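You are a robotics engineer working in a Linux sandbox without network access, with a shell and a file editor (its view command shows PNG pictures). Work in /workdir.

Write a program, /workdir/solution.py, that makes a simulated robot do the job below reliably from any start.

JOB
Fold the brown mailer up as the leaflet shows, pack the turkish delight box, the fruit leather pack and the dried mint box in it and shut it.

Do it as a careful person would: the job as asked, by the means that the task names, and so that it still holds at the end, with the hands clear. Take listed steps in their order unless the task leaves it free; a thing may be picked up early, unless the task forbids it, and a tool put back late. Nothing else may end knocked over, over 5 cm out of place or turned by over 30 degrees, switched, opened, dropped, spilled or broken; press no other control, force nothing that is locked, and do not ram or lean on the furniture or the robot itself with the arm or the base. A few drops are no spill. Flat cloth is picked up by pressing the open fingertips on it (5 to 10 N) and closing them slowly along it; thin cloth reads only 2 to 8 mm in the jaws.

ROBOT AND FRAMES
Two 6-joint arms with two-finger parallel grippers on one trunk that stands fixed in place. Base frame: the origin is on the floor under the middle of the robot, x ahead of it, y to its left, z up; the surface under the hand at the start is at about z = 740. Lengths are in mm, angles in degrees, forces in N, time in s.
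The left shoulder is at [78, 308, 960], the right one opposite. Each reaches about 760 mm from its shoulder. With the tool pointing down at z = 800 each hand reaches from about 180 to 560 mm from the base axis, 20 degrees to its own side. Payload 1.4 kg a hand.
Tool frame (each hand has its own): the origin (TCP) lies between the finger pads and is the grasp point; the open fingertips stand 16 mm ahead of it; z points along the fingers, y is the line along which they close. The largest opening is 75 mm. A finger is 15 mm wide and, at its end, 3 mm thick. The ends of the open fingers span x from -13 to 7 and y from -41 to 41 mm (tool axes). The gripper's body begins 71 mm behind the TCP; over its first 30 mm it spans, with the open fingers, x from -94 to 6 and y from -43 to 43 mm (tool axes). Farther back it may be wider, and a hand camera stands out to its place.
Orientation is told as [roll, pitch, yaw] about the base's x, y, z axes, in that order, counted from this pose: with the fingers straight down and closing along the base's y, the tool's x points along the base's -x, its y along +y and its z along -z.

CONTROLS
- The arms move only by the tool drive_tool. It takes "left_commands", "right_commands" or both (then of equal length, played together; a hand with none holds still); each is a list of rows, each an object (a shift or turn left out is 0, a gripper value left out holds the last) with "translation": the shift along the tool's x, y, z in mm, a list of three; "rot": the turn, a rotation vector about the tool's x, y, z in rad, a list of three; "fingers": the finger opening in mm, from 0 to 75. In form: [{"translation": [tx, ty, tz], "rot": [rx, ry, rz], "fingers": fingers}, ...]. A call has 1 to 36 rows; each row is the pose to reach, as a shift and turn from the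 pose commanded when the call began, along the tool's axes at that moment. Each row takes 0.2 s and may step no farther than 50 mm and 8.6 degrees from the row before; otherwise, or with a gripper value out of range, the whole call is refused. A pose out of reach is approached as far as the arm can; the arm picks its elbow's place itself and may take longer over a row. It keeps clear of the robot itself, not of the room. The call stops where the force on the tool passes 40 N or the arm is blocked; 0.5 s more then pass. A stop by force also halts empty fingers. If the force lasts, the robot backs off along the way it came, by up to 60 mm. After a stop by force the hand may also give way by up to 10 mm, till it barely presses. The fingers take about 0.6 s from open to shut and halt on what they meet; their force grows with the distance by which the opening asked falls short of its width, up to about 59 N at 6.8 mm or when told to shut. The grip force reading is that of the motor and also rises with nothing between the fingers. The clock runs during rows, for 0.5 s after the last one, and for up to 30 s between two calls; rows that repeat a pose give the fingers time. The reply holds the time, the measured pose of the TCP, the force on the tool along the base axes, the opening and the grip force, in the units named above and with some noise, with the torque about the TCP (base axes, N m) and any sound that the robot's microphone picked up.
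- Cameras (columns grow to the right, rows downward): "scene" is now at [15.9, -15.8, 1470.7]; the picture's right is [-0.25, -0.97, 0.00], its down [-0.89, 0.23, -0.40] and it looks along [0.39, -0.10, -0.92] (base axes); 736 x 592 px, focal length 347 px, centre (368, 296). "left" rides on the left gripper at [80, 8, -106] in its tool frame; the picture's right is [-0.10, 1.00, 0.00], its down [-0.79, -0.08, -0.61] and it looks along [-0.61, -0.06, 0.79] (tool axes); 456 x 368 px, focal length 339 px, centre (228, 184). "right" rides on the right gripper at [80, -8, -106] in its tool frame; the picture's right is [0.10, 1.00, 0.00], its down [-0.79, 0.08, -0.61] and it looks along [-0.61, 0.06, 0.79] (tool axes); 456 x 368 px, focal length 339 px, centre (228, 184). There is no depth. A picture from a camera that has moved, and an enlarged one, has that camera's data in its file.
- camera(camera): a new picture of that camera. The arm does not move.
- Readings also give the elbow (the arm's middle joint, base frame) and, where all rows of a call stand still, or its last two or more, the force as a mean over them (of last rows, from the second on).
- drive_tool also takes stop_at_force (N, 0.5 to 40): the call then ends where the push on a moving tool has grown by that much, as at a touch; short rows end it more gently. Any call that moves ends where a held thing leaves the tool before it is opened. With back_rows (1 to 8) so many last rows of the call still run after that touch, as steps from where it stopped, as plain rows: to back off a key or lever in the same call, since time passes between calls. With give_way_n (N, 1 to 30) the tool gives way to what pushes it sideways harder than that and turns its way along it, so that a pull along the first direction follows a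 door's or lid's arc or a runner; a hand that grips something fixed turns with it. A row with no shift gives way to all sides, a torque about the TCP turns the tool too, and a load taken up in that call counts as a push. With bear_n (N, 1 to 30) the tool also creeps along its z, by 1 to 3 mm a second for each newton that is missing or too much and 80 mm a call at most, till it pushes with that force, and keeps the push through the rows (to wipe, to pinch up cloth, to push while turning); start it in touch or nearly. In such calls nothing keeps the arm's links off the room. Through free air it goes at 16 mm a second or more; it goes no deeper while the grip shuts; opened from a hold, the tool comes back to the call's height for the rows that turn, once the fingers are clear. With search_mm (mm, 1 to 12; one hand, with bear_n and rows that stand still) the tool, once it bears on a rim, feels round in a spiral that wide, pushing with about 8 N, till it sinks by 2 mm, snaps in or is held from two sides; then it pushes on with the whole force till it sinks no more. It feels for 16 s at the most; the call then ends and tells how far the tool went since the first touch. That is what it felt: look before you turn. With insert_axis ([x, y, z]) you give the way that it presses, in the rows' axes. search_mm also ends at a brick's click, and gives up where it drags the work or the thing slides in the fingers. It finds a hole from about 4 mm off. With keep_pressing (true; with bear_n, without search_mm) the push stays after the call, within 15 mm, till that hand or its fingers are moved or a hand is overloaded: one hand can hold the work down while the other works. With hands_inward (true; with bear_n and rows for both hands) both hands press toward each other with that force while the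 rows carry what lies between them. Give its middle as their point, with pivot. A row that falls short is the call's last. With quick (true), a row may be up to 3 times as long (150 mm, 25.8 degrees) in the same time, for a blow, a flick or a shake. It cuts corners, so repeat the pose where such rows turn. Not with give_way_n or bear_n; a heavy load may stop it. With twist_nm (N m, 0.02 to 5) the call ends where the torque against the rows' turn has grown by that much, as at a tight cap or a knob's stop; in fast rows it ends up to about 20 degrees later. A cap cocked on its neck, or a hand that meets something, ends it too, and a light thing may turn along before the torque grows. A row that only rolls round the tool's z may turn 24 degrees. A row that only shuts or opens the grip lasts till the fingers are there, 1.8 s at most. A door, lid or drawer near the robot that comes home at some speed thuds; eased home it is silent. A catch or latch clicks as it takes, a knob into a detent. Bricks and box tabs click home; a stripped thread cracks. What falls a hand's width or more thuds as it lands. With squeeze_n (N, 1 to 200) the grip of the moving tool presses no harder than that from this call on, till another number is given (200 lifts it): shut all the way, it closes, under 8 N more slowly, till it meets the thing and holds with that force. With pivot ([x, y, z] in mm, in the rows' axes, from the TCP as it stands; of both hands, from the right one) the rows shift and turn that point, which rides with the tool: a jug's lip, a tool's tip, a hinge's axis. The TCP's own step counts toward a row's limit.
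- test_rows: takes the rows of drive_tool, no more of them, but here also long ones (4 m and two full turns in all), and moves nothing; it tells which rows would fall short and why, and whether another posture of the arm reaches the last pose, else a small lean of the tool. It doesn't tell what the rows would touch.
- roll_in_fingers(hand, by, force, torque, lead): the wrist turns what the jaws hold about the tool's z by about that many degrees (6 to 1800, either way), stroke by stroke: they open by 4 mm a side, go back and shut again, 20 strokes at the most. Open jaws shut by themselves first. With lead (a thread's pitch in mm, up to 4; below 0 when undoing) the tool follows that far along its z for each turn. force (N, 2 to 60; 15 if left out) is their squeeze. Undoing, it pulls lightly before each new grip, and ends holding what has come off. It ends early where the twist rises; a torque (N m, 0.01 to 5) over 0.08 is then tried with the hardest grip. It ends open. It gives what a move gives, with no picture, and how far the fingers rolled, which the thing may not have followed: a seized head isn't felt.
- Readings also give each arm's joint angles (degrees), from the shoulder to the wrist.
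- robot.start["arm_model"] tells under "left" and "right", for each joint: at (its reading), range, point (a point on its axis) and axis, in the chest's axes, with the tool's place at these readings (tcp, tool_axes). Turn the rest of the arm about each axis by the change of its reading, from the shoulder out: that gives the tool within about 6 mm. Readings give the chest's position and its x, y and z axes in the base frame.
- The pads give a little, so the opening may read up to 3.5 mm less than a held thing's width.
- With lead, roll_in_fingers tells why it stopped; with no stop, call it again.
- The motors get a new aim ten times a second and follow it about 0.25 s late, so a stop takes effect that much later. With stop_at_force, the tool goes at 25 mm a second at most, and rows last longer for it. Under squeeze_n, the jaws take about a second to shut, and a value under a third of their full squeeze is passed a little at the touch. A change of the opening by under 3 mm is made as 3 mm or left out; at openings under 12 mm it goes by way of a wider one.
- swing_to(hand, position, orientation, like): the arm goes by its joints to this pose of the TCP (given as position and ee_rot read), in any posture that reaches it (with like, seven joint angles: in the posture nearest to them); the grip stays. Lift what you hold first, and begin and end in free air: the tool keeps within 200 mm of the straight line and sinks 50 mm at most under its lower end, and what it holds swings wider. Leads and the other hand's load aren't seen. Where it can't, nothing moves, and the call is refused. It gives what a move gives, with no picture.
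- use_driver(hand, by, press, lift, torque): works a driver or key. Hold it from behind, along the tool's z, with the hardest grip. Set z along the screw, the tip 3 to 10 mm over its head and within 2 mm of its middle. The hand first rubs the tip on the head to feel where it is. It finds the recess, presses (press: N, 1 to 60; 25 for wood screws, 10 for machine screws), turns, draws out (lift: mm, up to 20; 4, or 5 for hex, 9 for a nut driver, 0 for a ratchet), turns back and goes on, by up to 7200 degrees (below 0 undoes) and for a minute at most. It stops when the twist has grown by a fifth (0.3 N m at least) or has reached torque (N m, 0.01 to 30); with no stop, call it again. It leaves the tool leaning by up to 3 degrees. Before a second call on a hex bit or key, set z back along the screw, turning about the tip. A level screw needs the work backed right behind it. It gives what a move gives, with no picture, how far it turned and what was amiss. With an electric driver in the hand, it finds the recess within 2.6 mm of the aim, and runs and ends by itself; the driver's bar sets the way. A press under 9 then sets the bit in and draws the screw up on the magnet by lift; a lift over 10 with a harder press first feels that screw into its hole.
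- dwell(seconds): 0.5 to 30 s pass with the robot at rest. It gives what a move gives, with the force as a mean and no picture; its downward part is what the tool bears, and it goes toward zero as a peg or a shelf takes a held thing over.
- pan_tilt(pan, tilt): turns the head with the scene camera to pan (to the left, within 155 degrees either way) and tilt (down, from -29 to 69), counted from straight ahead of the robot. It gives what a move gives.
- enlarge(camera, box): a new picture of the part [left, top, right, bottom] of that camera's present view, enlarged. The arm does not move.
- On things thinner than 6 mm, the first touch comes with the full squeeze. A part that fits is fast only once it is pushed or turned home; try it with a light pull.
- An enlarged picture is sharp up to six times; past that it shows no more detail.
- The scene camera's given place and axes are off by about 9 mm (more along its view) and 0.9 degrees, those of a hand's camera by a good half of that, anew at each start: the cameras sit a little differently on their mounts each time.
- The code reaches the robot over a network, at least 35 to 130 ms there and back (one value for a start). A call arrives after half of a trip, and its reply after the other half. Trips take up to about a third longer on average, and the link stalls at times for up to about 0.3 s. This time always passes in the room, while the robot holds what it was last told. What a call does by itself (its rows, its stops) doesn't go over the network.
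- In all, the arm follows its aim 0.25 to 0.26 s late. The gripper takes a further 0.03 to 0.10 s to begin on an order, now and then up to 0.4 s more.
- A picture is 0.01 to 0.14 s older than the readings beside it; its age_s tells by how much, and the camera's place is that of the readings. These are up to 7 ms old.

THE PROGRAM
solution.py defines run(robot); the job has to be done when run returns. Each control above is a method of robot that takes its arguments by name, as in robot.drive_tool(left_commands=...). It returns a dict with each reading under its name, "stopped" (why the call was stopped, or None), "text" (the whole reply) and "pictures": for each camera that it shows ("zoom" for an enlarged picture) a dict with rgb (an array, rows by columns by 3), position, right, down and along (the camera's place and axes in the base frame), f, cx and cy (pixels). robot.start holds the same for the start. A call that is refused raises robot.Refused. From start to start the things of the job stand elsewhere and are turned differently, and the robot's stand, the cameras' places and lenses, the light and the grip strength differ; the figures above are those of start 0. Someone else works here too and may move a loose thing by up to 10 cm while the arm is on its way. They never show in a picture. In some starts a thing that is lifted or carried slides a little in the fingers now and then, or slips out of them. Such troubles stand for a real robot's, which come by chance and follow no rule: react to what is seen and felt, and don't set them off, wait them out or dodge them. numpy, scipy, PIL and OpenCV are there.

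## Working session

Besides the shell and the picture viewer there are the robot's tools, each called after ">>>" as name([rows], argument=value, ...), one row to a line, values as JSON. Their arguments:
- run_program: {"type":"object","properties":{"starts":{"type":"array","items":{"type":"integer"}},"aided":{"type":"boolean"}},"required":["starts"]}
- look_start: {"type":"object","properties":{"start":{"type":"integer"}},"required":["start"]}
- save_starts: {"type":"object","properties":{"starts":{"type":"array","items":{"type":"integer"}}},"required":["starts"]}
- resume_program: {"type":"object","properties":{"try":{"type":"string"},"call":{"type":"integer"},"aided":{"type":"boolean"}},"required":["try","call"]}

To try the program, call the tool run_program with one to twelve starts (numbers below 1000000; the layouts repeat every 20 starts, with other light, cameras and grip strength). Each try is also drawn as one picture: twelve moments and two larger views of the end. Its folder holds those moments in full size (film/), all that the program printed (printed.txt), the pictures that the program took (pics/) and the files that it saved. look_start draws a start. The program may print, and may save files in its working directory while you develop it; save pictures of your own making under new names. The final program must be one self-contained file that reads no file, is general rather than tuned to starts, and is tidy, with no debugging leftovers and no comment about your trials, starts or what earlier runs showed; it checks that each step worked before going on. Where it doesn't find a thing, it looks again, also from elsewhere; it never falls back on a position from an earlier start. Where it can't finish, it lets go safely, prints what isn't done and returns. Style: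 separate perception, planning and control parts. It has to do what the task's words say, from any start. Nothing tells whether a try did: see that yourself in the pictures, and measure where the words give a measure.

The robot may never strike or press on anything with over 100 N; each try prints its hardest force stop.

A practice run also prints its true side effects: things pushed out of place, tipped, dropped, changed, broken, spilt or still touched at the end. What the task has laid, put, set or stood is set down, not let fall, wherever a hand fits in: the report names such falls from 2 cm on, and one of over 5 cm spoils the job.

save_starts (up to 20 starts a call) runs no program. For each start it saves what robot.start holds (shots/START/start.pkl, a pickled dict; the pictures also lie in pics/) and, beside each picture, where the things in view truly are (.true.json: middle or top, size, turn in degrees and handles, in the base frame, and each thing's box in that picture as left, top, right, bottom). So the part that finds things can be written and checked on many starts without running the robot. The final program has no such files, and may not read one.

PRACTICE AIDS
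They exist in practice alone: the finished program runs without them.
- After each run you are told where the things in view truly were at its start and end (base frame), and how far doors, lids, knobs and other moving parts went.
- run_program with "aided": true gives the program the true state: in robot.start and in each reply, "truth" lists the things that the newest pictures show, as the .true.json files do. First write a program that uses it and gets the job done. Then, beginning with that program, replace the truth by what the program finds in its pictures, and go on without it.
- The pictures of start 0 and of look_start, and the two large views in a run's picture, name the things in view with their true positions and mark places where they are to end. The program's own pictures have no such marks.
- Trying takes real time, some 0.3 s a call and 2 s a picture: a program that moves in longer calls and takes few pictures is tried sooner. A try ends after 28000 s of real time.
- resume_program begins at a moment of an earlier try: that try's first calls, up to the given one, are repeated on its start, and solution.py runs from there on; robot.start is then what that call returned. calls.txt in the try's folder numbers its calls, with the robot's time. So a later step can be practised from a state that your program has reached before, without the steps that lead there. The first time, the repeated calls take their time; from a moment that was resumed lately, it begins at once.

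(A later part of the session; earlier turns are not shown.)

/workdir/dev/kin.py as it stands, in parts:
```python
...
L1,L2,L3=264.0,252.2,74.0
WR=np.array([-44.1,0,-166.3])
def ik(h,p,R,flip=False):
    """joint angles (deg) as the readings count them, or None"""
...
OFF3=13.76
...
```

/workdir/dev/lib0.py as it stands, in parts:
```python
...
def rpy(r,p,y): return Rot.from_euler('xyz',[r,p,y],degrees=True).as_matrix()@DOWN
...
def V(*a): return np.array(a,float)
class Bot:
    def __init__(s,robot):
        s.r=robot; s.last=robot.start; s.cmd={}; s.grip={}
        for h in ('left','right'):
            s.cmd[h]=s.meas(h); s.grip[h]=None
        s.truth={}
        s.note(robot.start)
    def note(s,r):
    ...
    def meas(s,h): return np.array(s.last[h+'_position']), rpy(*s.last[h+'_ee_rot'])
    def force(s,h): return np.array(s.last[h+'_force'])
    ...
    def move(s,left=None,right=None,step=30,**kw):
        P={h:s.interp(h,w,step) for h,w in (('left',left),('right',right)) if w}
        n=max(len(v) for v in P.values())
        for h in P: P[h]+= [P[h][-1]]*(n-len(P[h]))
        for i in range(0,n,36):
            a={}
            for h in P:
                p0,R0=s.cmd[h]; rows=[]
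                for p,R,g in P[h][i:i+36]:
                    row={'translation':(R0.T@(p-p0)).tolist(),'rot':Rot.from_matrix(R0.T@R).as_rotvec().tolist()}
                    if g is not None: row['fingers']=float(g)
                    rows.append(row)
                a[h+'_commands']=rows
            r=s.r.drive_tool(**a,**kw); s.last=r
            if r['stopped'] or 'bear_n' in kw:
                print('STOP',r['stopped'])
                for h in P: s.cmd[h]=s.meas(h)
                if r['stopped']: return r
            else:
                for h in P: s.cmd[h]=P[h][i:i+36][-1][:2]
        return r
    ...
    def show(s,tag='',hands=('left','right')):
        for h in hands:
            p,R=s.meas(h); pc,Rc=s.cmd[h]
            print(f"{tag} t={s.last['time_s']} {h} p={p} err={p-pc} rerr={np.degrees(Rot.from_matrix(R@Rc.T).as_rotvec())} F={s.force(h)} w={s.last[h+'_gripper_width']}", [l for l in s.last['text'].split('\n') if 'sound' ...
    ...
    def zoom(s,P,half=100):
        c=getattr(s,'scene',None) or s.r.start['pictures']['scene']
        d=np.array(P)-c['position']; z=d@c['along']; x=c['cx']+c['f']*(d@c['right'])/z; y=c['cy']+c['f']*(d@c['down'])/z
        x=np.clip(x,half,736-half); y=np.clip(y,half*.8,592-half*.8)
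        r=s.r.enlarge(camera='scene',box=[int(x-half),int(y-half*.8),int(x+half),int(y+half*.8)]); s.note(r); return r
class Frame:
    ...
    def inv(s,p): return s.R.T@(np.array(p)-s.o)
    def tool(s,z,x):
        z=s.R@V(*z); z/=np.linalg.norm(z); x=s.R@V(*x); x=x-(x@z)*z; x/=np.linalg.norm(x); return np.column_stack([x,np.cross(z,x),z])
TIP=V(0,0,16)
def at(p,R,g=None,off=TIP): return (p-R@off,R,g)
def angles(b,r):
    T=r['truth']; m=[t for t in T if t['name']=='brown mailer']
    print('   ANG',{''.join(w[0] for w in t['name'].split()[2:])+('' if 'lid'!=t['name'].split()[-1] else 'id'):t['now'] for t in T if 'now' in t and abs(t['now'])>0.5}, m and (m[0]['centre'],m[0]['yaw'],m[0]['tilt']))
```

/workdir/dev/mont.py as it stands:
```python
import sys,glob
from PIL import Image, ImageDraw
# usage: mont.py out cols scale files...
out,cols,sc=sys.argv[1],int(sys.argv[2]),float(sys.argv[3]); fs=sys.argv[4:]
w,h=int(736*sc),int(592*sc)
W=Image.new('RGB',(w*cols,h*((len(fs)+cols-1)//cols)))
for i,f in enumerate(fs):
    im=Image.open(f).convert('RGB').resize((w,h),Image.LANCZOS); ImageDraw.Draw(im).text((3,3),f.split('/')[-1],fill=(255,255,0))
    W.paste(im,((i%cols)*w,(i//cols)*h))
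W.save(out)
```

>>> run_program(starts=[7], aided=true)

```text
start 7: the program ran to its end; ended at 28 s after 27 calls; force stops 0; side effects: parcel is still touched; picture: runs/004_start7/film.png
truly, at the start (base frame, mm): brown mailer middle [322.0, -32.0, 741.0], turned -76.0 degrees; turkish delight box middle [512.0, 265.0, 751.0], turned 23.0 degrees; brown mailer inside top [326.0, -31.0, 743.0], turned -76.0 degrees; fruit leather pack middle [563.0, 176.0, 749.0], turned 8.0 degrees; dried mint box middle [366.0, 329.0, 749.0], turned 113.0 degrees; brown mailer right outer wall middle [352.0, -155.0, 741.0], turned to -0.0 degrees (shut 90.0, open 0.0); brown mailer front wall middle [236.0, -53.0, 741.0], turned to 0.0 degrees (shut 90.0, open 0.0); brown mailer back wall middle [409.0, -11.0, 741.0], turned to -0.0 degrees (shut 90.0, open 0.0); brown mailer right front ear middle [265.0, -165.0, 741.0], turned to -0.0 degrees (shut 90.0, open 0.0); brown mailer right back ear middle [435.0, -123.0, 741.0], turned to 0.0 degrees (shut 90.0, open 0.0); brown mailer right wall top middle [361.0, -189.0, 741.0], turned to 0.0 degrees (shut 90.0, open 0.0); brown mailer right inner wall middle [369.0, -224.0, 741.0], turned to 0.0 degrees (shut 90.0, open 0.0); brown mailer left outer wall middle [293.0, 90.0, 741.0], turned to -0.0 degrees (shut 90.0, open 0.0); brown mailer left inner wall middle [276.0, 159.0, 741.0], turned to 0.0 degrees (shut 90.0, open 0.0); brown mailer left front ear middle [210.0, 59.0, 741.0], turned to -0.0 degrees (shut 90.0, open 0.0); brown mailer left back ear middle [380.0, 100.0, 741.0], turned to 0.0 degrees (shut 90.0, open 0.0)
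truly, at the end (base frame, mm): brown mailer middle [324.0, -36.0, 741.0], turned -76.0 degrees; turkish delight box middle [512.0, 265.0, 751.0], turned 23.0 degrees; brown mailer inside top [328.0, -35.0, 743.0], turned -76.0 degrees; fruit leather pack middle [563.0, 176.0, 749.0], turned 8.0 degrees; dried mint box middle [366.0, 329.0, 749.0], turned 113.0 degrees; brown mailer back wall middle [410.0, -15.0, 741.0], turned to -0.0 degrees (shut 90.0, open 0.0); brown mailer left outer wall middle [294.0, 87.0, 742.0], turned to 0.0 degrees (shut 90.0, open 0.0); brown mailer front wall middle [238.0, -57.0, 742.0], turned to 0.0 degrees (shut 90.0, open 0.0); brown mailer right inner wall middle [371.0, -227.0, 752.0], turned to -1.0 degrees (shut 90.0, open 0.0); brown mailer left back ear middle [381.0, 97.0, 742.0], turned to 0.0 degrees (shut 90.0, open 0.0); brown mailer left front ear middle [211.0, 55.0, 742.0], turned to 0.0 degrees (shut 90.0, open 0.0); brown mailer left wall top middle [285.0, 121.0, 742.0], turned to -0.0 degrees (shut 90.0, open 0.0); brown mailer right wall top middle [362.0, -193.0, 747.0], turned to 5.0 degrees (shut 90.0, open 0.0); brown mailer right outer wall middle [354.0, -158.0, 744.0], turned to 4.1 degrees (shut 90.0, open 0.0); brown mailer left inner wall middle [277.0, 156.0, 742.0], turned to -0.0 degrees (shut 90.0, open 0.0); brown mailer right back ear middle [436.0, -127.0, 742.0], turned to 0.0 degrees (shut 90.0, open 0.0)
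truly, parts that move: brown mailer right outer wall turns from 90 (shut) to 0 (open) degrees: -0 at the start, -0 to 22.9 on the way, 4.1 at the end; brown mailer front wall turns from 90 (shut) to 0 (open) degrees: 0 at the start, 0 to 0 on the way, 0 at the end; brown mailer back wall turns from 90 (shut) to 0 (open) degrees: -0 at the start, -0 to -0 on the way, -0 at the end; brown mailer right front ear turns from 90 (shut) to 0 (open) degrees: -0 at the start, -0 to -0 on the way, 0 at the end; brown mailer right back ear turns from 90 (shut) to 0 (open) degrees: 0 at the start, 0 to 0 on the way, 0 at the end; brown mailer right wall top turns from 90 (shut) to 0 (open) degrees: 0 at the start, 0 to 23.2 on the way, 5 at the end; brown mailer right inner wall turns from 90 (shut) to 0 (open) degrees: 0 at the start, -1 to 14.4 on the way, -1 at the end; brown mailer left outer wall turns from 90 (shut) to 0 (open) degrees: -0 at the start, -0 to -0 on the way, 0 at the end
4.5, 74.6, 55.9]
left_elbow: [198.1, 188.1, 1172.0]
right_position: [382.1, -269.8, 755.2]
right_ee_rot: [-0.3, 0.1, 13.7]
right_force: [-1.4, 0.0, 4.7]
right_mean force: [-1.05, 0.18, 5.33]
right_wrist_torque: [0.01, 0.0, -0.02]
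right_gripper_width: 0.0
right_gripper_force: 40.4
right_joint angles: [6.5, 38.2, 0.0, 108.6, 33.2, 90.3, -7.2]
right_elbow: [242.0, -278.8, 1168.0]
left joints allow a turn about the tool's z of: [180.0, -60.0]
right joints allow a turn about the tool's z of: [130.0, -110.0]
chest position: [-0.0, 0.1, 960.2]
chest axes: [[1.0, 0.0, 0.0002], [0.0, 1.0, -0.0001], [-0.0002, 0.0001, 1.0]]
head pan, tilt: [8.9, 62.1]
   ANG {} ([324.0, -36.0, 741.0], -76.0, 0)
u=238 t=12.9 right p=[ 381.6 -265.   755.5] err=[ 2.  -2.1  2.5] rerr=[-0.3  0.  -0.2] F=[-0.5 -0.7  1.5] w=0.0 []
   tip [240.6   1.4  -0.5]
u=232 t=14.1 right p=[ 381.1 -259.5  755.6] err=[ 3.  -2.4  2.6] rerr=[-0.4 -0.1  0.1] F=[1.1 0.1 1.7] w=0.0 []
   tip [235.2   2.3  -0.4]
u=228 t=15.4 right p=[ 380.7 -256.9  755.6] err=[ 3.5 -3.7  2.6] rerr=[-0.8 -0.3  0.3] F=[ 0.6 -2.2  1.5] w=0.0 []
   tip [232.6   2.6  -0.4]
u=224 t=16.7 right p=[ 380.6 -256.5  755.6] err=[ 4.4 -7.2  2.6] rerr=[-1.  -0.5  0.3] F=[ 1.5 -1.9  1.2] w=0.0 []
   tip [232.3   2.6  -0.4]
u=220 t=17.9 right p=[ 380.9 -256.4  755.6] err=[  5.7 -10.9   2.6] rerr=[-1.8 -0.7  0.4] F=[ 1.2 -2.3  0.2] w=0.0 []
   tip [232.5   2.9  -0.4]
   ANG {} ([324.0, -36.0, 741.0], -76.0, 0)
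a=5 t=19.2 right p=[ 380.2 -255.9  762.9] err=[  5.1 -10.9  -1.2] rerr=[-2.1 -0.7  0.5] F=[ 1.6 -3.4 -0.6] w=0.0 []
   ANG {'riw': 0.9, 'rwt': 1.1, 'row': 1.9} ([324.0, -36.0, 741.0], -76.0, 0)
a=10 t=20.5 right p=[ 379.4 -255.1  773.3] err=[  4.6 -11.5  -1.8] rerr=[-2.  -0.9  0.5] F=[ 1.8 -1.5 -1.5] w=0.0 []
   ANG {'riw': 3.1, 'rwt': 3.4, 'row': 4.1} ([324.0, -36.0, 741.0], -76.0, 0)
a=20 t=22.2 right p=[ 378.4 -250.   794.4] err=[  5. -12.  -2.] rerr=[-2.1 -0.8  0.5] F=[ 1.2 -3.1 -0.6] w=0.0 []
   ANG {'riw': 7.2, 'rwt': 7.8, 'row': 9.2} ([324.0, -36.0, 741.0], -76.0, 0)
a=30 t=24.0 right p=[ 376.4 -240.7  815. ] err=[  5.3 -11.7  -1.5] rerr=[-2.1 -0.8  0.5] F=[ 1.2 -2.6 -0.5] w=0.0 []
   ANG {'riw': 11.6, 'rwt': 12.5, 'row': 14.4} ([324.0, -36.0, 741.0], -76.0, 0)
a=45 t=26.1 right p=[ 371.3 -219.   841.5] err=[ 5.1 -9.6 -1.3] rerr=[-2.1 -0.8  0.4] F=[ 0.3 -1.5  1.5] w=0.0 []
   ANG {'riw': 14.4, 'rwt': 23.2, 'row': 22.9} ([324.0, -36.0, 741.0], -76.0, 0)
   ANG {'riw': -1.0, 'rwt': 5.0, 'row': 4.1} ([324.0, -36.0, 741.0], -76.0, 0)
```

```bash
cd /workdir; head -22 runs/004_start7/printed.txt | cut -c1-170; python3 dev/mont.py tmp/a.png 3 0.6 $(ls runs/004_start7/pics/*zoom.png | sed -n '1p;2p;5p;6p;7p;8p')
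```

```text
above t=3.6 left p=[317.6  -6.6 781.4] err=[ 2.  -0.4  1.8] rerr=[-0.1 -0.4  0.4] F=[-0.2  1.   0. ] w=0.0 []
above t=3.6 right p=[ 383.3 -269.6  783.7] err=[2.  0.1 2.7] rerr=[-0.3 -0.2 -0.3] F=[ 0.6 -0.3 -0.4] w=0.0 []
z=15 t=4.8 left p=[318.   -5.9 771.6] err=[2.4 0.3 2. ] rerr=[ 0.  -0.3  0.5] F=[ 0.1  0.  -0.1] w=0.0 []
z=15 t=4.8 right p=[ 382.2 -269.2  772.9] err=[0.9 0.5 1.9] rerr=[-0.3 -0.1 -0.3] F=[-0.7  0.2  0.2] w=0.0 []
   tips [-19.7   2.6  17. ] [244.8   1.   16.9]
z=10 t=6.0 left p=[317.7  -5.7 766.4] err=[2.1 0.5 1.8] rerr=[ 0.  -0.3  0.5] F=[-0.6  0.  -0.3] w=0.0 []
z=10 t=6.0 right p=[ 382.9 -269.3  768.3] err=[1.6 0.4 2.3] rerr=[-0.3 -0.1 -0.3] F=[ 0.2  0.4 -0.6] w=0.0 []
   tips [-20.    2.3  11.8] [245.1   1.7  12.3]
z=5 t=7.2 left p=[317.5  -5.9 761.7] err=[1.9 0.3 2.1] rerr=[ 0.  -0.3  0.4] F=[ 0.1 -0.2 -0.2] w=0.0 []
z=5 t=7.2 right p=[ 383.7 -269.4  762.9] err=[2.4 0.3 1.9] rerr=[-0.3 -0.2 -0.3] F=[ 0.1  0.5 -0.2] w=0.0 []
   tips [-19.8   2.1   7.1] [245.4   2.5   6.9]
z=0 t=8.4 left p=[317.3  -6.6 759.8] err=[ 1.7 -0.4  5.2] rerr=[-0.2 -0.4  0.4] F=[0.7 1.1 1.4] w=0.0 []
z=0 t=8.4 right p=[ 382.3 -269.5  758.7] err=[1.  0.2 2.7] rerr=[-0.3 -0.1 -0.3] F=[0.5 1.  1.4] w=0.0 []
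   tips [-19.1   1.7   5.2] [245.1   1.1   2.7]
z=-5 t=9.6 left p=[318.4  -8.8 758.9] err=[ 2.8 -2.6  9.3] rerr=[-1.  -0.5  0.2] F=[-1.   1.2  3.8] w=0.0 []
z=-5 t=9.6 right p=[ 382.1 -269.9  755.5] err=[ 0.8 -0.2  4.5] rerr=[-0.3  0.  -0.3] F=[-0.5  0.3  1.4] w=0.0 []
   tips [-16.5   2.2   4.4] [245.5   0.7  -0.5]
z=-10 t=10.8 left p=[318.6 -10.4 758.7] err=[ 3.  -4.2 14.1] rerr=[-1.7 -0.3  0.1] F=[-1.1  2.9  7.3] w=0.0 []
z=-10 t=10.8 right p=[ 382.1 -269.8  755.2] err=[ 0.8 -0.1  9.2] rerr=[-0.3  0.  -0.3] F=[-1.4  0.   4.7] w=0.0 []
   tips [-14.8   1.9   4.3] [245.4   0.8  -0.8]
time_s: 10.8
left_position: [318.6, -10.4, 758.7]
```

View /workdir/tmp/a.png

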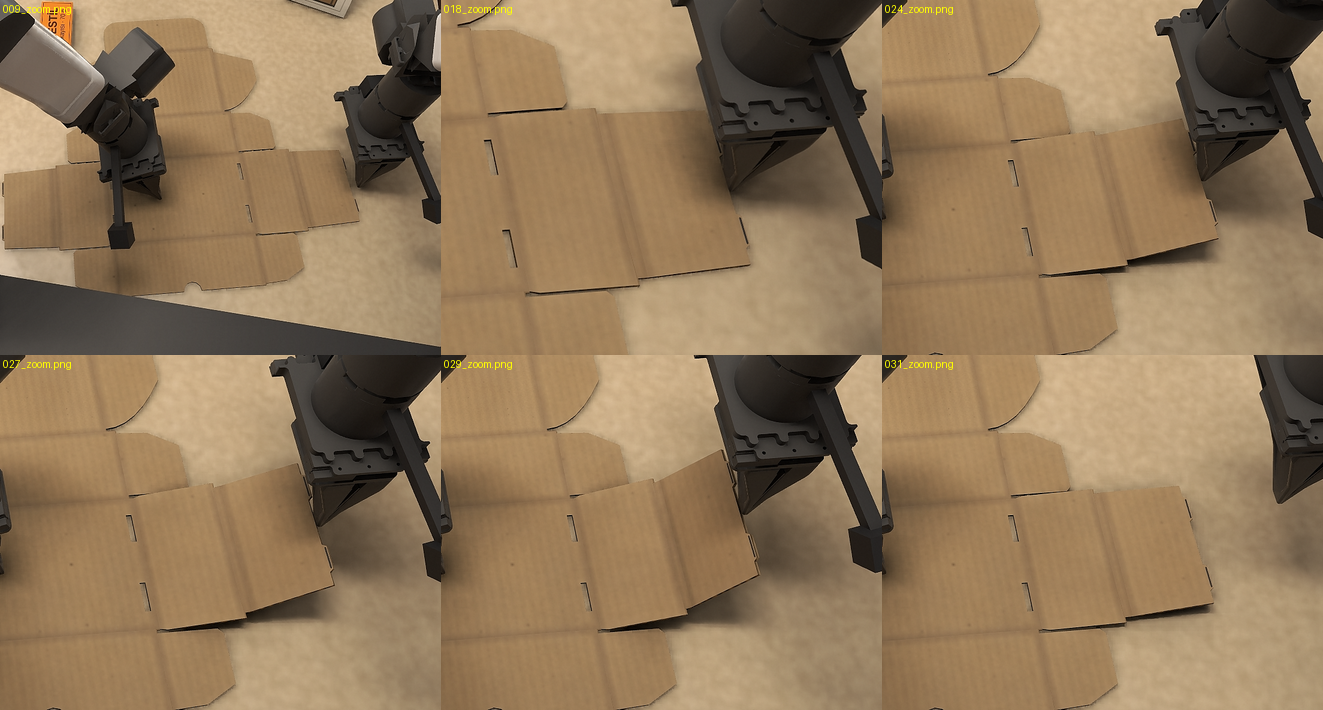

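```bash
cd /workdir; cat > dev/e3.py <<'EOF'
def run(robot):
    b=Bot(robot); M=Frame(b.truth['brown mailer'])
    look=lambda P=M.P(60,0,40),h=130: angles(b,b.zoom(P,h))
    RL=M.tool((0.45,0,-1),(0,-1,0)); RR=M.tool((0,0,-1),(0,-1,0))
    v=84
    b.move(left=[at(M.P(-20,20,150),RL,0),at(M.P(-20,20,25),RL,0)],right=[at(M.P(156,v,150),RR,0),at(M.P(156,v,25),RR,0)])
    b.move(left=[at(M.P(-20,20,-12),RL)],right=[at(M.P(156,v,-5),RR),at(M.P(134,v,-5),RR)],step=8)
    arc=lambda r,a:at(M.P(90+r*np.cos(np.radians(a)),v,-3+r*np.sin(np.radians(a))),RR)
    b.move(right=[arc(44,a) for a in range(10,61,10)],step=5); b.show('60',['right']); Z=M.P(90,v,20); look(Z,60)
    for a in (70,90,110,130,150,170):
        t=np.radians(a); n=V(np.sin(t),0,-np.cos(t))
        P=lambda off: at(M.P(*(V(90+40*np.cos(t),v,1.5+40*np.sin(t))+n*off)),RR)
        if a==70: b.move(right=[at(M.P(112,v,40),RR)],step=5)
        else: b.move(right=[P(2)],step=5)
        b.show(f'a={a}',['right']); look(Z,60)
        b.move(right=[P(30) if a>90 else at(M.P(140,v,40),RR)],step=8); look(Z,60)
    robot.dwell(seconds=20); look(Z,60)
EOF
cat dev/lib0.py dev/kin.py dev/e3.py > solution.py
```

```text
(no output)
```

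>>> run_program(starts=[7], aided=true)

```text
start 7: the program ran to its end; ended at 54 s after 30 calls; force stops 0; side effects: parcel is still touched; picture: runs/005_start7/film.png
truly, at the start (base frame, mm): brown mailer middle [322.0, -32.0, 741.0], turned -76.0 degrees; turkish delight box middle [512.0, 265.0, 751.0], turned 23.0 degrees; brown mailer inside top [326.0, -31.0, 743.0], turned -76.0 degrees; fruit leather pack middle [563.0, 176.0, 749.0], turned 8.0 degrees; dried mint box middle [366.0, 329.0, 749.0], turned 113.0 degrees; brown mailer right outer wall middle [352.0, -155.0, 741.0], turned to -0.0 degrees (shut 90.0, open 0.0); brown mailer front wall middle [236.0, -53.0, 741.0], turned to 0.0 degrees (shut 90.0, open 0.0); brown mailer back wall middle [409.0, -11.0, 741.0], turned to -0.0 degrees (shut 90.0, open 0.0); brown mailer right front ear middle [265.0, -165.0, 741.0], turned to -0.0 degrees (shut 90.0, open 0.0); brown mailer right back ear middle [435.0, -123.0, 741.0], turned to 0.0 degrees (shut 90.0, open 0.0); brown mailer right wall top middle [361.0, -189.0, 741.0], turned to 0.0 degrees (shut 90.0, open 0.0); brown mailer right inner wall middle [369.0, -224.0, 741.0], turned to 0.0 degrees (shut 90.0, open 0.0); brown mailer left outer wall middle [293.0, 90.0, 741.0], turned to -0.0 degrees (shut 90.0, open 0.0); brown mailer left inner wall middle [276.0, 159.0, 741.0], turned to 0.0 degrees (shut 90.0, open 0.0); brown mailer left front ear middle [210.0, 59.0, 741.0], turned to -0.0 degrees (shut 90.0, open 0.0); brown mailer left back ear middle [380.0, 100.0, 741.0], turned to 0.0 degrees (shut 90.0, open 0.0)
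truly, at the end (base frame, mm): brown mailer middle [324.0, -36.0, 741.0], turned -76.0 degrees; turkish delight box middle [512.0, 265.0, 751.0], turned 23.0 degrees; brown mailer inside top [328.0, -35.0, 743.0], turned -76.0 degrees; fruit leather pack middle [563.0, 176.0, 749.0], turned 8.0 degrees; dried mint box middle [366.0, 329.0, 749.0], turned 113.0 degrees; brown mailer back wall middle [411.0, -15.0, 741.0], turned to 0.0 degrees (shut 90.0, open 0.0); brown mailer right back ear middle [436.0, -126.0, 748.0], turned to 14.3 degrees (shut 90.0, open 0.0); brown mailer left outer wall middle [294.0, 87.0, 742.0], turned to 0.0 degrees (shut 90.0, open 0.0); brown mailer left back ear middle [382.0, 97.0, 742.0], turned to 0.0 degrees (shut 90.0, open 0.0); brown mailer lid middle [495.0, 6.0, 741.0], turned to -0.0 degrees (shut 90.0, open 0.0); brown mailer front wall middle [238.0, -57.0, 742.0], turned to 0.0 degrees (shut 90.0, open 0.0); brown mailer right lid wing middle [521.0, -97.0, 742.0], turned to 0.0 degrees (shut 90.0, open 0.0); brown mailer right outer wall middle [354.0, -158.0, 742.0], turned to 0.0 degrees (shut 90.0, open 0.0); brown mailer left wall top middle [286.0, 121.0, 742.0], turned to -0.0 degrees (shut 90.0, open 0.0); brown mailer left front ear middle [212.0, 55.0, 742.0], turned to 0.0 degrees (shut 90.0, open 0.0); brown mailer right wall top middle [362.0, -193.0, 742.0], turned to -0.0 degrees (shut 90.0, open 0.0)
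truly, parts that move: brown mailer right outer wall turns from 90 (shut) to 0 (open) degrees: -0 at the start, -0 to -0 on the way, 0 at the end; brown mailer front wall turns from 90 (shut) to 0 (open) degrees: 0 at the start, 0 to 0 on the way, 0 at the end; brown mailer back wall turns from 90 (shut) to 0 (open) degrees: -0 at the start, -0 to -0 on the way, 0 at the end; brown mailer right front ear turns from 90 (shut) to 0 (open) degrees: -0 at the start, -0 to -0 on the way, -0 at the end; brown mailer right back ear turns from 90 (shut) to 0 (open) degrees: 0 at the start, 0 to 38.1 on the way, 14.3 at the end; brown mailer right wall top turns from 90 (shut) to 0 (open) degrees: 0 at the start, 0 to 0 on the way, -0 at the end; brown mailer right inner wall turns from 90 (shut) to 0 (open) degrees: 0 at the start, 0 to 0 on the way, 0 at the end; brown mailer left outer wall turns from 90 (shut) to 0 (open) degrees: -0 at the start, -0 to -0 on the way, 0 at the end
60 t=8.6 right p=[ 435.7 -140.6  789.3] err=[  5.1 -20.2  -1.8] rerr=[-3.5 -0.5  0. ] F=[ 1.3 -4.   0.7] w=0.0 []
   ANG {'rbe': 38.1} ([324.0, -36.0, 741.0], -76.0, 0)
a=70 t=9.5 right p=[ 430.9 -126.1  792.6] err=[ 0.3 -5.7 -3.4] rerr=[-1.4  0.3  0.5] F=[ 1.2  0.2 -0.6] w=0.0 []
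   ANG {'rbe': 14.3} ([324.0, -36.0, 741.0], -76.0, 0)
   ANG {'rbe': 14.3} ([324.0, -36.0, 741.0], -76.0, 0)
a=90 t=13.8 right p=[ 427.2 -102.8  798.3] err=[ 1.4 -1.9  0.8] rerr=[-0.5 -0.3 -0. ] F=[-1.5 -0.1  0.4] w=0.0 []
   ANG {'rbe': 14.3} ([324.0, -36.0, 741.0], -76.0, 0)
   ANG {'rbe': 14.3} ([324.0, -36.0, 741.0], -76.0, 0)
a=110 t=19.2 right p=[423.3 -90.4 797.6] err=[ 0.9 -2.8  1.8] rerr=[-0.5 -0.4 -0. ] F=[0.  0.  0.6] w=0.0 []
   ANG {'rbe': 14.3} ([324.0, -36.0, 741.0], -76.0, 0)
   ANG {'rbe': 14.3} ([324.0, -36.0, 741.0], -76.0, 0)
a=130 t=23.2 right p=[420.8 -77.7 790.2] err=[ 1.4 -2.2  0.8] rerr=[-0.6 -0.2  0.1] F=[-0.8 -0.8  0.8] w=0.0 []
   ANG {'rbe': 14.3} ([324.0, -36.0, 741.0], -76.0, 0)
   ANG {'rbe': 14.3} ([324.0, -36.0, 741.0], -76.0, 0)
a=150 t=27.3 right p=[417.6 -69.2 781.1] err=[ 0.5 -2.8  1.9] rerr=[-0.6 -0.   0.1] F=[-1.3  0.   0.4] w=0.0 []
   ANG {'rbe': 14.3} ([324.0, -36.0, 741.0], -76.0, 0)
   ANG {'rbe': 14.3} ([324.0, -36.0, 741.0], -76.0, 0)
a=170 t=31.3 right p=[417.5 -62.4 769.4] err=[ 1.7 -1.3  3. ] rerr=[-0.4 -0.3 -0. ] F=[-1.2 -0.9  0.4] w=0.0 []
   ANG {'rbe': 14.3} ([324.0, -36.0, 741.0], -76.0, 0)
   ANG {'rbe': 14.3} ([324.0, -36.0, 741.0], -76.0, 0)
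   ANG {'rbe': 14.3} ([324.0, -36.0, 741.0], -76.0, 0)
```

```bash
cd /workdir; cat > dev/e3.py <<'EOF'
def run(robot):
    b=Bot(robot); M=Frame(b.truth['brown mailer'])
    look=lambda P=M.P(60,0,40),h=130: angles(b,b.zoom(P,h))
    RL=M.tool((0.45,0,-1),(0,-1,0)); RR=M.tool((-1,0,-1),(0,-1,0))
    v=84
    b.move(left=[at(M.P(-20,20,150),RL,0),at(M.P(-20,20,25),RL,0)],right=[at(M.P(156,v,150),RR,0),at(M.P(156,v,25),RR,0)]); b.show()
    b.move(left=[at(M.P(-20,20,-15),RL)],right=[at(M.P(156,v,-5),RR),at(M.P(134,v,-5),RR)],step=8)
    arc=lambda r,a:at(M.P(90+r*np.cos(np.radians(a)),v,-3+r*np.sin(np.radians(a))),RR)
    b.move(right=[arc(44-a/6,a) for a in range(10,51,10)],step=5); Z=M.P(90,v,20); look(Z,60)
    for a in (70,90,110,130,150,170,190):
        P=lambda a: at(M.P(90+38*np.cos(np.radians(a)),v,1.5+38*np.sin(np.radians(a))),RR)
        b.move(right=[P(a-20),P(a-10),P(a),P(a),P(a)],step=8)
        b.show(f'a={a}',['right']); look(Z,60)
        b.move(right=[P(x) for x in range(a-10,19,-15)],step=15); look(Z,60)
        if a<190: b.move(right=[P(x) for x in range(30,a,15)],step=15)
    robot.dwell(seconds=20); look(Z,60)
EOF
cat dev/lib0.py dev/kin.py dev/e3.py > solution.py
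```

```text
(no output)
```

>>> run_program(starts=[7], aided=true)

```text
start 7: the program ran to its end; ended at 68 s after 40 calls; force stops 0; side effects: parcel is still touched; picture: runs/006_start7/film.png
truly, at the start (base frame, mm): brown mailer middle [322.0, -32.0, 741.0], turned -76.0 degrees; turkish delight box middle [512.0, 265.0, 751.0], turned 23.0 degrees; brown mailer inside top [326.0, -31.0, 743.0], turned -76.0 degrees; fruit leather pack middle [563.0, 176.0, 749.0], turned 8.0 degrees; dried mint box middle [366.0, 329.0, 749.0], turned 113.0 degrees; brown mailer right outer wall middle [352.0, -155.0, 741.0], turned to -0.0 degrees (shut 90.0, open 0.0); brown mailer front wall middle [236.0, -53.0, 741.0], turned to 0.0 degrees (shut 90.0, open 0.0); brown mailer back wall middle [409.0, -11.0, 741.0], turned to -0.0 degrees (shut 90.0, open 0.0); brown mailer right front ear middle [265.0, -165.0, 741.0], turned to -0.0 degrees (shut 90.0, open 0.0); brown mailer right back ear middle [435.0, -123.0, 741.0], turned to 0.0 degrees (shut 90.0, open 0.0); brown mailer right wall top middle [361.0, -189.0, 741.0], turned to 0.0 degrees (shut 90.0, open 0.0); brown mailer right inner wall middle [369.0, -224.0, 741.0], turned to 0.0 degrees (shut 90.0, open 0.0); brown mailer left outer wall middle [293.0, 90.0, 741.0], turned to -0.0 degrees (shut 90.0, open 0.0); brown mailer left inner wall middle [276.0, 159.0, 741.0], turned to 0.0 degrees (shut 90.0, open 0.0); brown mailer left front ear middle [210.0, 59.0, 741.0], turned to -0.0 degrees (shut 90.0, open 0.0); brown mailer left back ear middle [380.0, 100.0, 741.0], turned to 0.0 degrees (shut 90.0, open 0.0)
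truly, at the end (base frame, mm): brown mailer middle [325.0, -38.0, 741.0], turned -76.0 degrees; turkish delight box middle [512.0, 265.0, 751.0], turned 23.0 degrees; brown mailer inside top [328.0, -37.0, 743.0], turned -76.0 degrees; fruit leather pack middle [563.0, 176.0, 749.0], turned 8.0 degrees; dried mint box middle [366.0, 329.0, 749.0], turned 113.0 degrees; brown mailer right back ear middle [437.0, -128.0, 742.0], turned to 0.0 degrees (shut 90.0, open 0.0); brown mailer back wall middle [411.0, -16.0, 741.0], turned to 0.0 degrees (shut 90.0, open 0.0); brown mailer right outer wall middle [354.0, -160.0, 741.0], turned to 0.0 degrees (shut 90.0, open 0.0); brown mailer right wall top middle [363.0, -195.0, 741.0], turned to -0.0 degrees (shut 90.0, open 0.0); brown mailer left outer wall middle [295.0, 85.0, 741.0], turned to 0.0 degrees (shut 90.0, open 0.0); brown mailer right lid wing middle [521.0, -99.0, 742.0], turned to 0.0 degrees (shut 90.0, open 0.0); brown mailer left back ear middle [382.0, 95.0, 742.0], turned to 0.0 degrees (shut 90.0, open 0.0); brown mailer right inner wall middle [371.0, -229.0, 741.0], turned to 0.0 degrees (shut 90.0, open 0.0); brown mailer front wall middle [238.0, -59.0, 742.0], turned to 0.0 degrees (shut 90.0, open 0.0); brown mailer left wall top middle [286.0, 120.0, 741.0], turned to -0.0 degrees (shut 90.0, open 0.0); brown mailer left front ear middle [212.0, 53.0, 742.0], turned to 0.0 degrees (shut 90.0, open 0.0)
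truly, parts that move: brown mailer right outer wall turns from 90 (shut) to 0 (open) degrees: -0 at the start, -0 to -0 on the way, 0 at the end; brown mailer front wall turns from 90 (shut) to 0 (open) degrees: 0 at the start, 0 to 0 on the way, 0 at the end; brown mailer back wall turns from 90 (shut) to 0 (open) degrees: -0 at the start, -0 to -0 on the way, 0 at the end; brown mailer right front ear turns from 90 (shut) to 0 (open) degrees: -0 at the start, -0 to -0 on the way, -0 at the end; brown mailer right back ear turns from 90 (shut) to 0 (open) degrees: 0 at the start, 0 to 0 on the way, 0 at the end; brown mailer right wall top turns from 90 (shut) to 0 (open) degrees: 0 at the start, 0 to 0 on the way, -0 at the end; brown mailer right inner wall turns from 90 (shut) to 0 (open) degrees: 0 at the start, 0 to 0 on the way, 0 at the end; brown mailer left outer wall turns from 90 (shut) to 0 (open) degrees: -0 at the start, -0 to -0 on the way, 0 at the end
 t=3.6 left p=[337.1  -1.1 781.1] err=[2.1 0.3 1.5] rerr=[ 0.1 -0.3  0.1] F=[ 0.7  0.3 -0.2] w=0.0 []
 t=3.6 right p=[ 444.9 -174.9  779.1] err=[ 0.9 -0.9  2.8] rerr=[-0.3 -0.1  0.3] F=[ 0.3 -0.3 -0.3] w=0.0 []
   ANG {} ([324.0, -37.0, 741.0], -76.0, 0)
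a=70 t=9.9 right p=[ 432.4 -124.8  785.1] err=[ 1.2 -2.2 -3.4] rerr=[-0.6  0.2  0.1] F=[ 0.6 -0.5 -0.3] w=0.0 []
   ANG {} ([324.0, -37.0, 741.0], -76.0, 0)
   ANG {} ([324.0, -37.0, 741.0], -76.0, 0)
a=90 t=14.2 right p=[ 428.1 -112.7  787.4] err=[ 0.1 -2.7 -3.4] rerr=[-0.6  0.3  0.1] F=[0.8 0.2 0.6] w=0.0 []
   ANG {} ([324.0, -37.0, 741.0], -76.0, 0)
   ANG {} ([324.0, -37.0, 741.0], -76.0, 0)
a=110 t=19.2 right p=[425.3 -99.4 784.7] err=[ 0.4 -2.  -3.8] rerr=[-0.5  0.3  0.1] F=[-0.2 -0.4 -0.5] w=0.0 []
   ANG {} ([324.0, -37.0, 741.0], -76.0, 0)
   ANG {} ([324.0, -37.0, 741.0], -76.0, 0)
a=130 t=24.6 right p=[422.6 -87.9 781.6] err=[ 0.5 -1.6 -0.3] rerr=[-0.4 -0.1  0.1] F=[ 1.5 -0.3 -0.1] w=0.0 []
   ANG {} ([324.0, -37.0, 741.0], -76.0, 0)
   ANG {} ([324.0, -37.0, 741.0], -76.0, 0)
a=150 t=30.6 right p=[422.4 -79.8 775.2] err=[ 2.3 -1.7  3.4] rerr=[-0.1 -0.7  0.1] F=[-0.7 -0.4  0.8] w=0.0 []
   ANG {} ([324.0, -37.0, 741.0], -76.0, 0)
   ANG {} ([324.0, -37.0, 741.0], -76.0, 0)
a=170 t=37.3 right p=[419.8 -75.  761.6] err=[ 0.8 -1.3  2.2] rerr=[-0.2 -0.3  0.1] F=[-0.8 -1.4  1.3] w=0.0 []
   ANG {} ([325.0, -37.0, 741.0], -76.0, 0)
   ANG {} ([325.0, -37.0, 741.0], -76.0, 0)
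a=190 t=44.3 right p=[421.2 -75.5 753.5] err=[ 2.2 -1.8  7.3] rerr=[-0.1 -0.3 -0. ] F=[-1.1 -1.3  1.6] w=0.0 []
   ANG {} ([325.0, -37.0, 741.0], -76.0, 0)
   ANG {} ([325.0, -37.0, 741.0], -76.0, 0)
   ANG {} ([325.0, -38.0, 741.0], -76.0, 0)
```

```bash
cd /workdir; python3 dev/mont.py tmp/a.png 3 0.6 $(ls runs/006_start7/pics/*zoom.png | sed -n '1p') runs/006_start7/film/0[12]*.png
```

```text
(no output)
```

View /workdir/tmp/a.png

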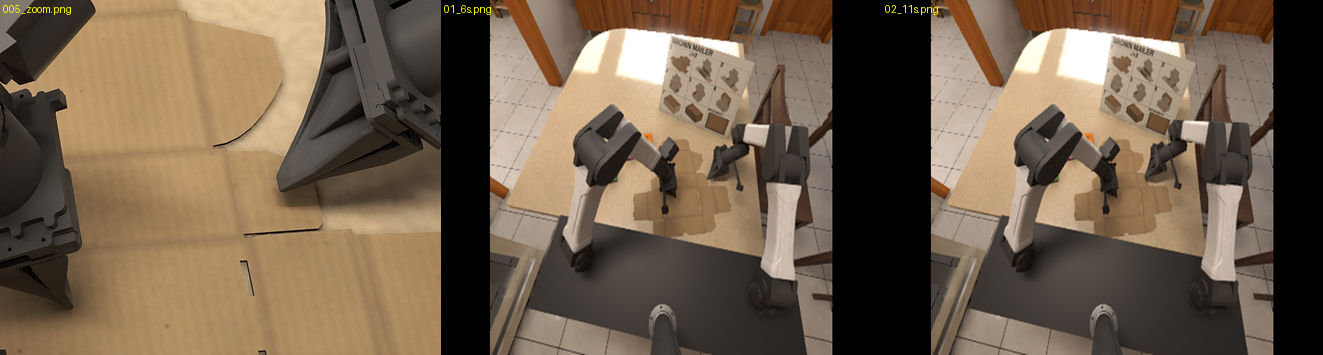

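```bash
cd /workdir; cat > dev/e3.py <<'EOF'
def run(robot):
    b=Bot(robot); M=Frame(b.truth['brown mailer'])
    def look(P,h=60,tag=''):
        T={t['name']:t for t in b.zoom(P,h)['truth']}; print(tag,T['brown mailer right back ear']['now'],T['brown mailer back wall']['now'])
    RL=M.tool((0.2,0,-1),(0,-1,0)); R0=M.tool((0,0,-1),(0,-1,0)); RR=M.tool((-1,0,-1),(0,-1,0))
    v=84
    b.move(left=[at(M.P(-20,20,150),RL,0),at(M.P(-20,20,25),RL,0)],right=[at(M.P(156,v,150),R0,0),at(M.P(156,v,25),R0,0)])
    b.move(left=[at(M.P(-20,20,-15),RL)],right=[at(M.P(156,v,-5),R0),at(M.P(134,v,-5),R0)],step=8)
    arc=lambda r,a:at(M.P(90+r*np.cos(np.radians(a)),v,-3+r*np.sin(np.radians(a))),R0)
    b.move(right=[arc(44,a) for a in range(10,61,10)],step=5); Z=M.P(90,v,20); look(Z,tag='lifted')
    b.move(right=[at(M.P(160,v,30),R0),at(M.P(160,v,0),RR),at(M.P(130,v,0),RR)],step=10);  look(Z,tag='under')
    P=lambda a: at(M.P(90+36*np.cos(np.radians(a)),v,-1+36*np.sin(np.radians(a))),RR)
    for a in (50,70,90,110,130,150,170,190):
        b.move(right=[P(x) for x in range(20,a+1,10)]+[P(a),P(a)],step=8)
        print(M.inv(b.meas('right')[0]+b.meas('right')[1]@TIP),b.force('right'),end=' '); look(Z,tag=f'a={a}')
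        b.move(right=[P(x) for x in range(a-10,9,-15)],step=15); look(Z,tag='   free')
    robot.dwell(seconds=20); look(Z)
EOF
cat dev/lib0.py dev/kin.py dev/e3.py > solution.py
```

```text
(no output)
```

>>> run_program(starts=[7], aided=true)

```text
start 7: the program ran to its end; ended at 78 s after 40 calls; force stops 0; side effects: parcel is still touched; picture: runs/007_start7/film.png
truly, at the start (base frame, mm): brown mailer middle [322.0, -32.0, 741.0], turned -76.0 degrees; turkish delight box middle [512.0, 265.0, 751.0], turned 23.0 degrees; brown mailer inside top [326.0, -31.0, 743.0], turned -76.0 degrees; fruit leather pack middle [563.0, 176.0, 749.0], turned 8.0 degrees; dried mint box middle [366.0, 329.0, 749.0], turned 113.0 degrees; brown mailer right outer wall middle [352.0, -155.0, 741.0], turned to -0.0 degrees (shut 90.0, open 0.0); brown mailer front wall middle [236.0, -53.0, 741.0], turned to 0.0 degrees (shut 90.0, open 0.0); brown mailer back wall middle [409.0, -11.0, 741.0], turned to -0.0 degrees (shut 90.0, open 0.0); brown mailer right front ear middle [265.0, -165.0, 741.0], turned to -0.0 degrees (shut 90.0, open 0.0); brown mailer right back ear middle [435.0, -123.0, 741.0], turned to 0.0 degrees (shut 90.0, open 0.0); brown mailer right wall top middle [361.0, -189.0, 741.0], turned to 0.0 degrees (shut 90.0, open 0.0); brown mailer right inner wall middle [369.0, -224.0, 741.0], turned to 0.0 degrees (shut 90.0, open 0.0); brown mailer left outer wall middle [293.0, 90.0, 741.0], turned to -0.0 degrees (shut 90.0, open 0.0); brown mailer left inner wall middle [276.0, 159.0, 741.0], turned to 0.0 degrees (shut 90.0, open 0.0); brown mailer left front ear middle [210.0, 59.0, 741.0], turned to -0.0 degrees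 (shut 90.0, open 0.0); brown mailer left back ear middle [380.0, 100.0, 741.0], turned to 0.0 degrees (shut 90.0, open 0.0)
truly, at the end (base frame, mm): brown mailer middle [323.0, -32.0, 741.0], turned -76.0 degrees; turkish delight box middle [512.0, 265.0, 751.0], turned 23.0 degrees; brown mailer inside top [326.0, -31.0, 743.0], turned -76.0 degrees; fruit leather pack middle [563.0, 176.0, 749.0], turned 8.0 degrees; dried mint box middle [366.0, 329.0, 749.0], turned 113.0 degrees; brown mailer right back ear middle [435.0, -123.0, 742.0], turned to 0.0 degrees (shut 90.0, open 0.0); brown mailer back wall middle [409.0, -11.0, 741.0], turned to 0.0 degrees (shut 90.0, open 0.0); brown mailer right outer wall middle [353.0, -155.0, 741.0], turned to 0.0 degrees (shut 90.0, open 0.0); brown mailer right wall top middle [361.0, -189.0, 741.0], turned to -0.0 degrees (shut 90.0, open 0.0); brown mailer right lid wing middle [519.0, -93.0, 742.0], turned to 0.0 degrees (shut 90.0, open 0.0); brown mailer left outer wall middle [292.0, 90.0, 741.0], turned to 0.0 degrees (shut 90.0, open 0.0); brown mailer right inner wall middle [370.0, -224.0, 741.0], turned to 0.0 degrees (shut 90.0, open 0.0); brown mailer left back ear middle [380.0, 100.0, 742.0], turned to 0.0 degrees (shut 90.0, open 0.0); brown mailer front wall middle [236.0, -53.0, 742.0], turned to 0.0 degrees (shut 90.0, open 0.0); brown mailer left wall top middle [284.0, 125.0, 741.0], turned to -0.0 degrees (shut 90.0, open 0.0); brown mailer left front ear middle [210.0, 58.0, 742.0], turned to 0.0 degrees (shut 90.0, open 0.0)
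truly, parts that move: brown mailer right outer wall turns from 90 (shut) to 0 (open) degrees: -0 at the start, -0 to -0 on the way, 0 at the end; brown mailer front wall turns from 90 (shut) to 0 (open) degrees: 0 at the start, 0 to 0 on the way, 0 at the end; brown mailer back wall turns from 90 (shut) to 0 (open) degrees: -0 at the start, -0 to -0 on the way, 0 at the end; brown mailer right front ear turns from 90 (shut) to 0 (open) degrees: -0 at the start, -0 to -0 on the way, -0 at the end; brown mailer right back ear turns from 90 (shut) to 0 (open) degrees: 0 at the start, 0 to 0.1 on the way, 0 at the end; brown mailer right wall top turns from 90 (shut) to 0 (open) degrees: 0 at the start, 0 to 0 on the way, -0 at the end; brown mailer right inner wall turns from 90 (shut) to 0 (open) degrees: 0 at the start, 0 to 0 on the way, 0 at the end; brown mailer left outer wall turns from 90 (shut) to 0 (open) degrees: -0 at the start, -0 to -0 on the way, 0 at the end
lifted 0.0 0.0
under 0.1 0.0
[115.5  82.7  22.6] [1.9 0.2 0. ] a=50 0.0 -0.0
   free 0.0 -0.0
[104.1  82.7  29.9] [ 1.8 -1.3 -0.8] a=70 0.0 0.0
   free 0.0 0.0
[92.4 83.1 31.2] [ 1.3 -0.8 -0.3] a=90 0.0 0.0
   free 0.0 0.0
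[80.  82.4 29.6] [1.2 0.2 0.6] a=110 0.0 0.0
   free 0.0 0.0
[69.  84.2 25.1] [-0.7  0.1 -0.1] a=130 0.0 0.0
   free 0.0 0.0
[60.4 86.7 19.9] [0.7 0.1 1.2] a=150 0.0 0.0
   free 0.0 0.0
[57.  85.   6.7] [ 0.   0.  -0.6] a=170 0.0 0.0
   free 0.0 0.0
[55.7 86.   2.3] [ 0.8 -0.2  3.6] a=190 0.0 -0.0
   free 0.0 -0.0
 0.0 0.0
```

```bash
cd /workdir; cat >> dev/kin.py <<'EOF'
def fk(h,q,jac=False):
    sg=1 if h=='right' else -1
    a=np.radians(sg*q[0]); e=np.array([np.cos(a),np.sin(a),0]); n=np.array([-np.sin(a),np.cos(a),0]); up=np.array([0,0,1.])
    dirn=lambda t: np.sin(np.radians(t))*e+np.cos(np.radians(t))*up
    b=np.array([60.,-300.*sg,960.]); s=b+20*e; el=s+L1*dirn(q[1]); w4=el+L2*dirn(q[1]+q[2]-OFF3); d=dirn(q[1]+q[2]+q[3]); W=w4+L3*d
    s5=np.radians(sg*(90-q[4])); z=np.cos(s5)*d+np.sin(s5)*n; a5=np.cross(d,n); y0=np.cross(z,-a5); t=np.radians(sg*q[5])
    x=np.cos(t)*(-a5)+np.sin(t)*y0; R=np.column_stack([x,np.cross(z,x),z]); p=W-R@WR
    if not jac: return p,R
    return p,R,[(b,sg*up),(s,n),(el,n),(w4,n),(W,-sg*a5),(W,sg*z)]
def jacobian(h,q,pt):
    _,_,ax=fk(h,q,True)
    return np.array([np.r_[np.cross(a,pt-o)/1000,a] for o,a in ax]).T
EOF
python3 - <<'EOF'
import re
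s=open('/workdir/dev/lib0.py').read()
s=s.replace("r=s.r.drive_tool(**a,**kw); s.last=r","r=s.r.drive_tool(**a,**kw); s.last=r\n            if 'short' in r['text']: print('SHORT',[l for l in r['text'].split('\\n') if 'short' in l])")
s=s.replace("        return r\n    def swing","        s.log.append(({h:s.cmd[h] for h in s.cmd},{k:v for k,v in r.items() if k not in('pictures','truth')}))\n        return r\n    def swing")
s=s.replace("s.truth={}\n","s.truth={}; s.log=[]\n")
open('/workdir/dev/lib0.py','w').write(s)
EOF
cat > dev/e4.py <<'EOF'
def run(robot):
    b=Bot(robot); rng=np.random.default_rng(0)
    b.move(left=[(V(300,380,950),rpy(0,0,0),0)],right=[(V(330,-300,900),rpy(0,0,0),0)])
    for R in (rpy(0,0,0),rpy(30,0,0),rpy(0,-30,50),rpy(0,20,-70)):
        p=V(400,-330,740)
        b.move(right=[at(p+V(0,0,40),R)]); b.move(right=[at(p+V(0,0,10),R)]*2)
        for z in (-5,-15,-30): b.move(right=[at(p+V(0,0,z),R)]*2)
        for d in ((15,0),(0,15),(-15,0),(0,-15),(0,0)): b.move(right=[at(p+V(*d,-30),R)]*2)
        b.move(right=[at(p+V(0,0,40),R)])
    pickle.dump(b.log,open('log.pkl','wb'))
EOF
cat dev/lib0.py dev/kin.py dev/e4.py > solution.py
cat > tmp/t.py <<'EOF'
exec(open('dev/lib0.py').read()); exec(open('dev/kin.py').read())
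for h in ('left','right'):
    p,R=V(350,50,800),rpy(20,-10,30); q=ik(h,p,R); p1,R1=fk(h,q); print(p1-p,np.abs(R1-R).max())
    J=jacobian(h,q,p)
    for i in range(6):
        d=np.zeros(6); d[i]=0.01; p2,R2=fk(h,q+d); print(np.abs(np.r_[(p2-p)/1000,Rot.from_matrix(R2@R.T).as_rotvec()]/np.radians(.01)-J[:,i]).max().round(3),end=' ')
EOF
python3 tmp/t.py
```

```text
[ 0. -0. -0.] 4.3021142204224816e-16
0.0 0.0 0.0 0.0 0.0 0.0 [ 0.  0. -0.] 2.220446049250313e-16
0.0 0.0 0.0 0.0 0.0 0.0 
```

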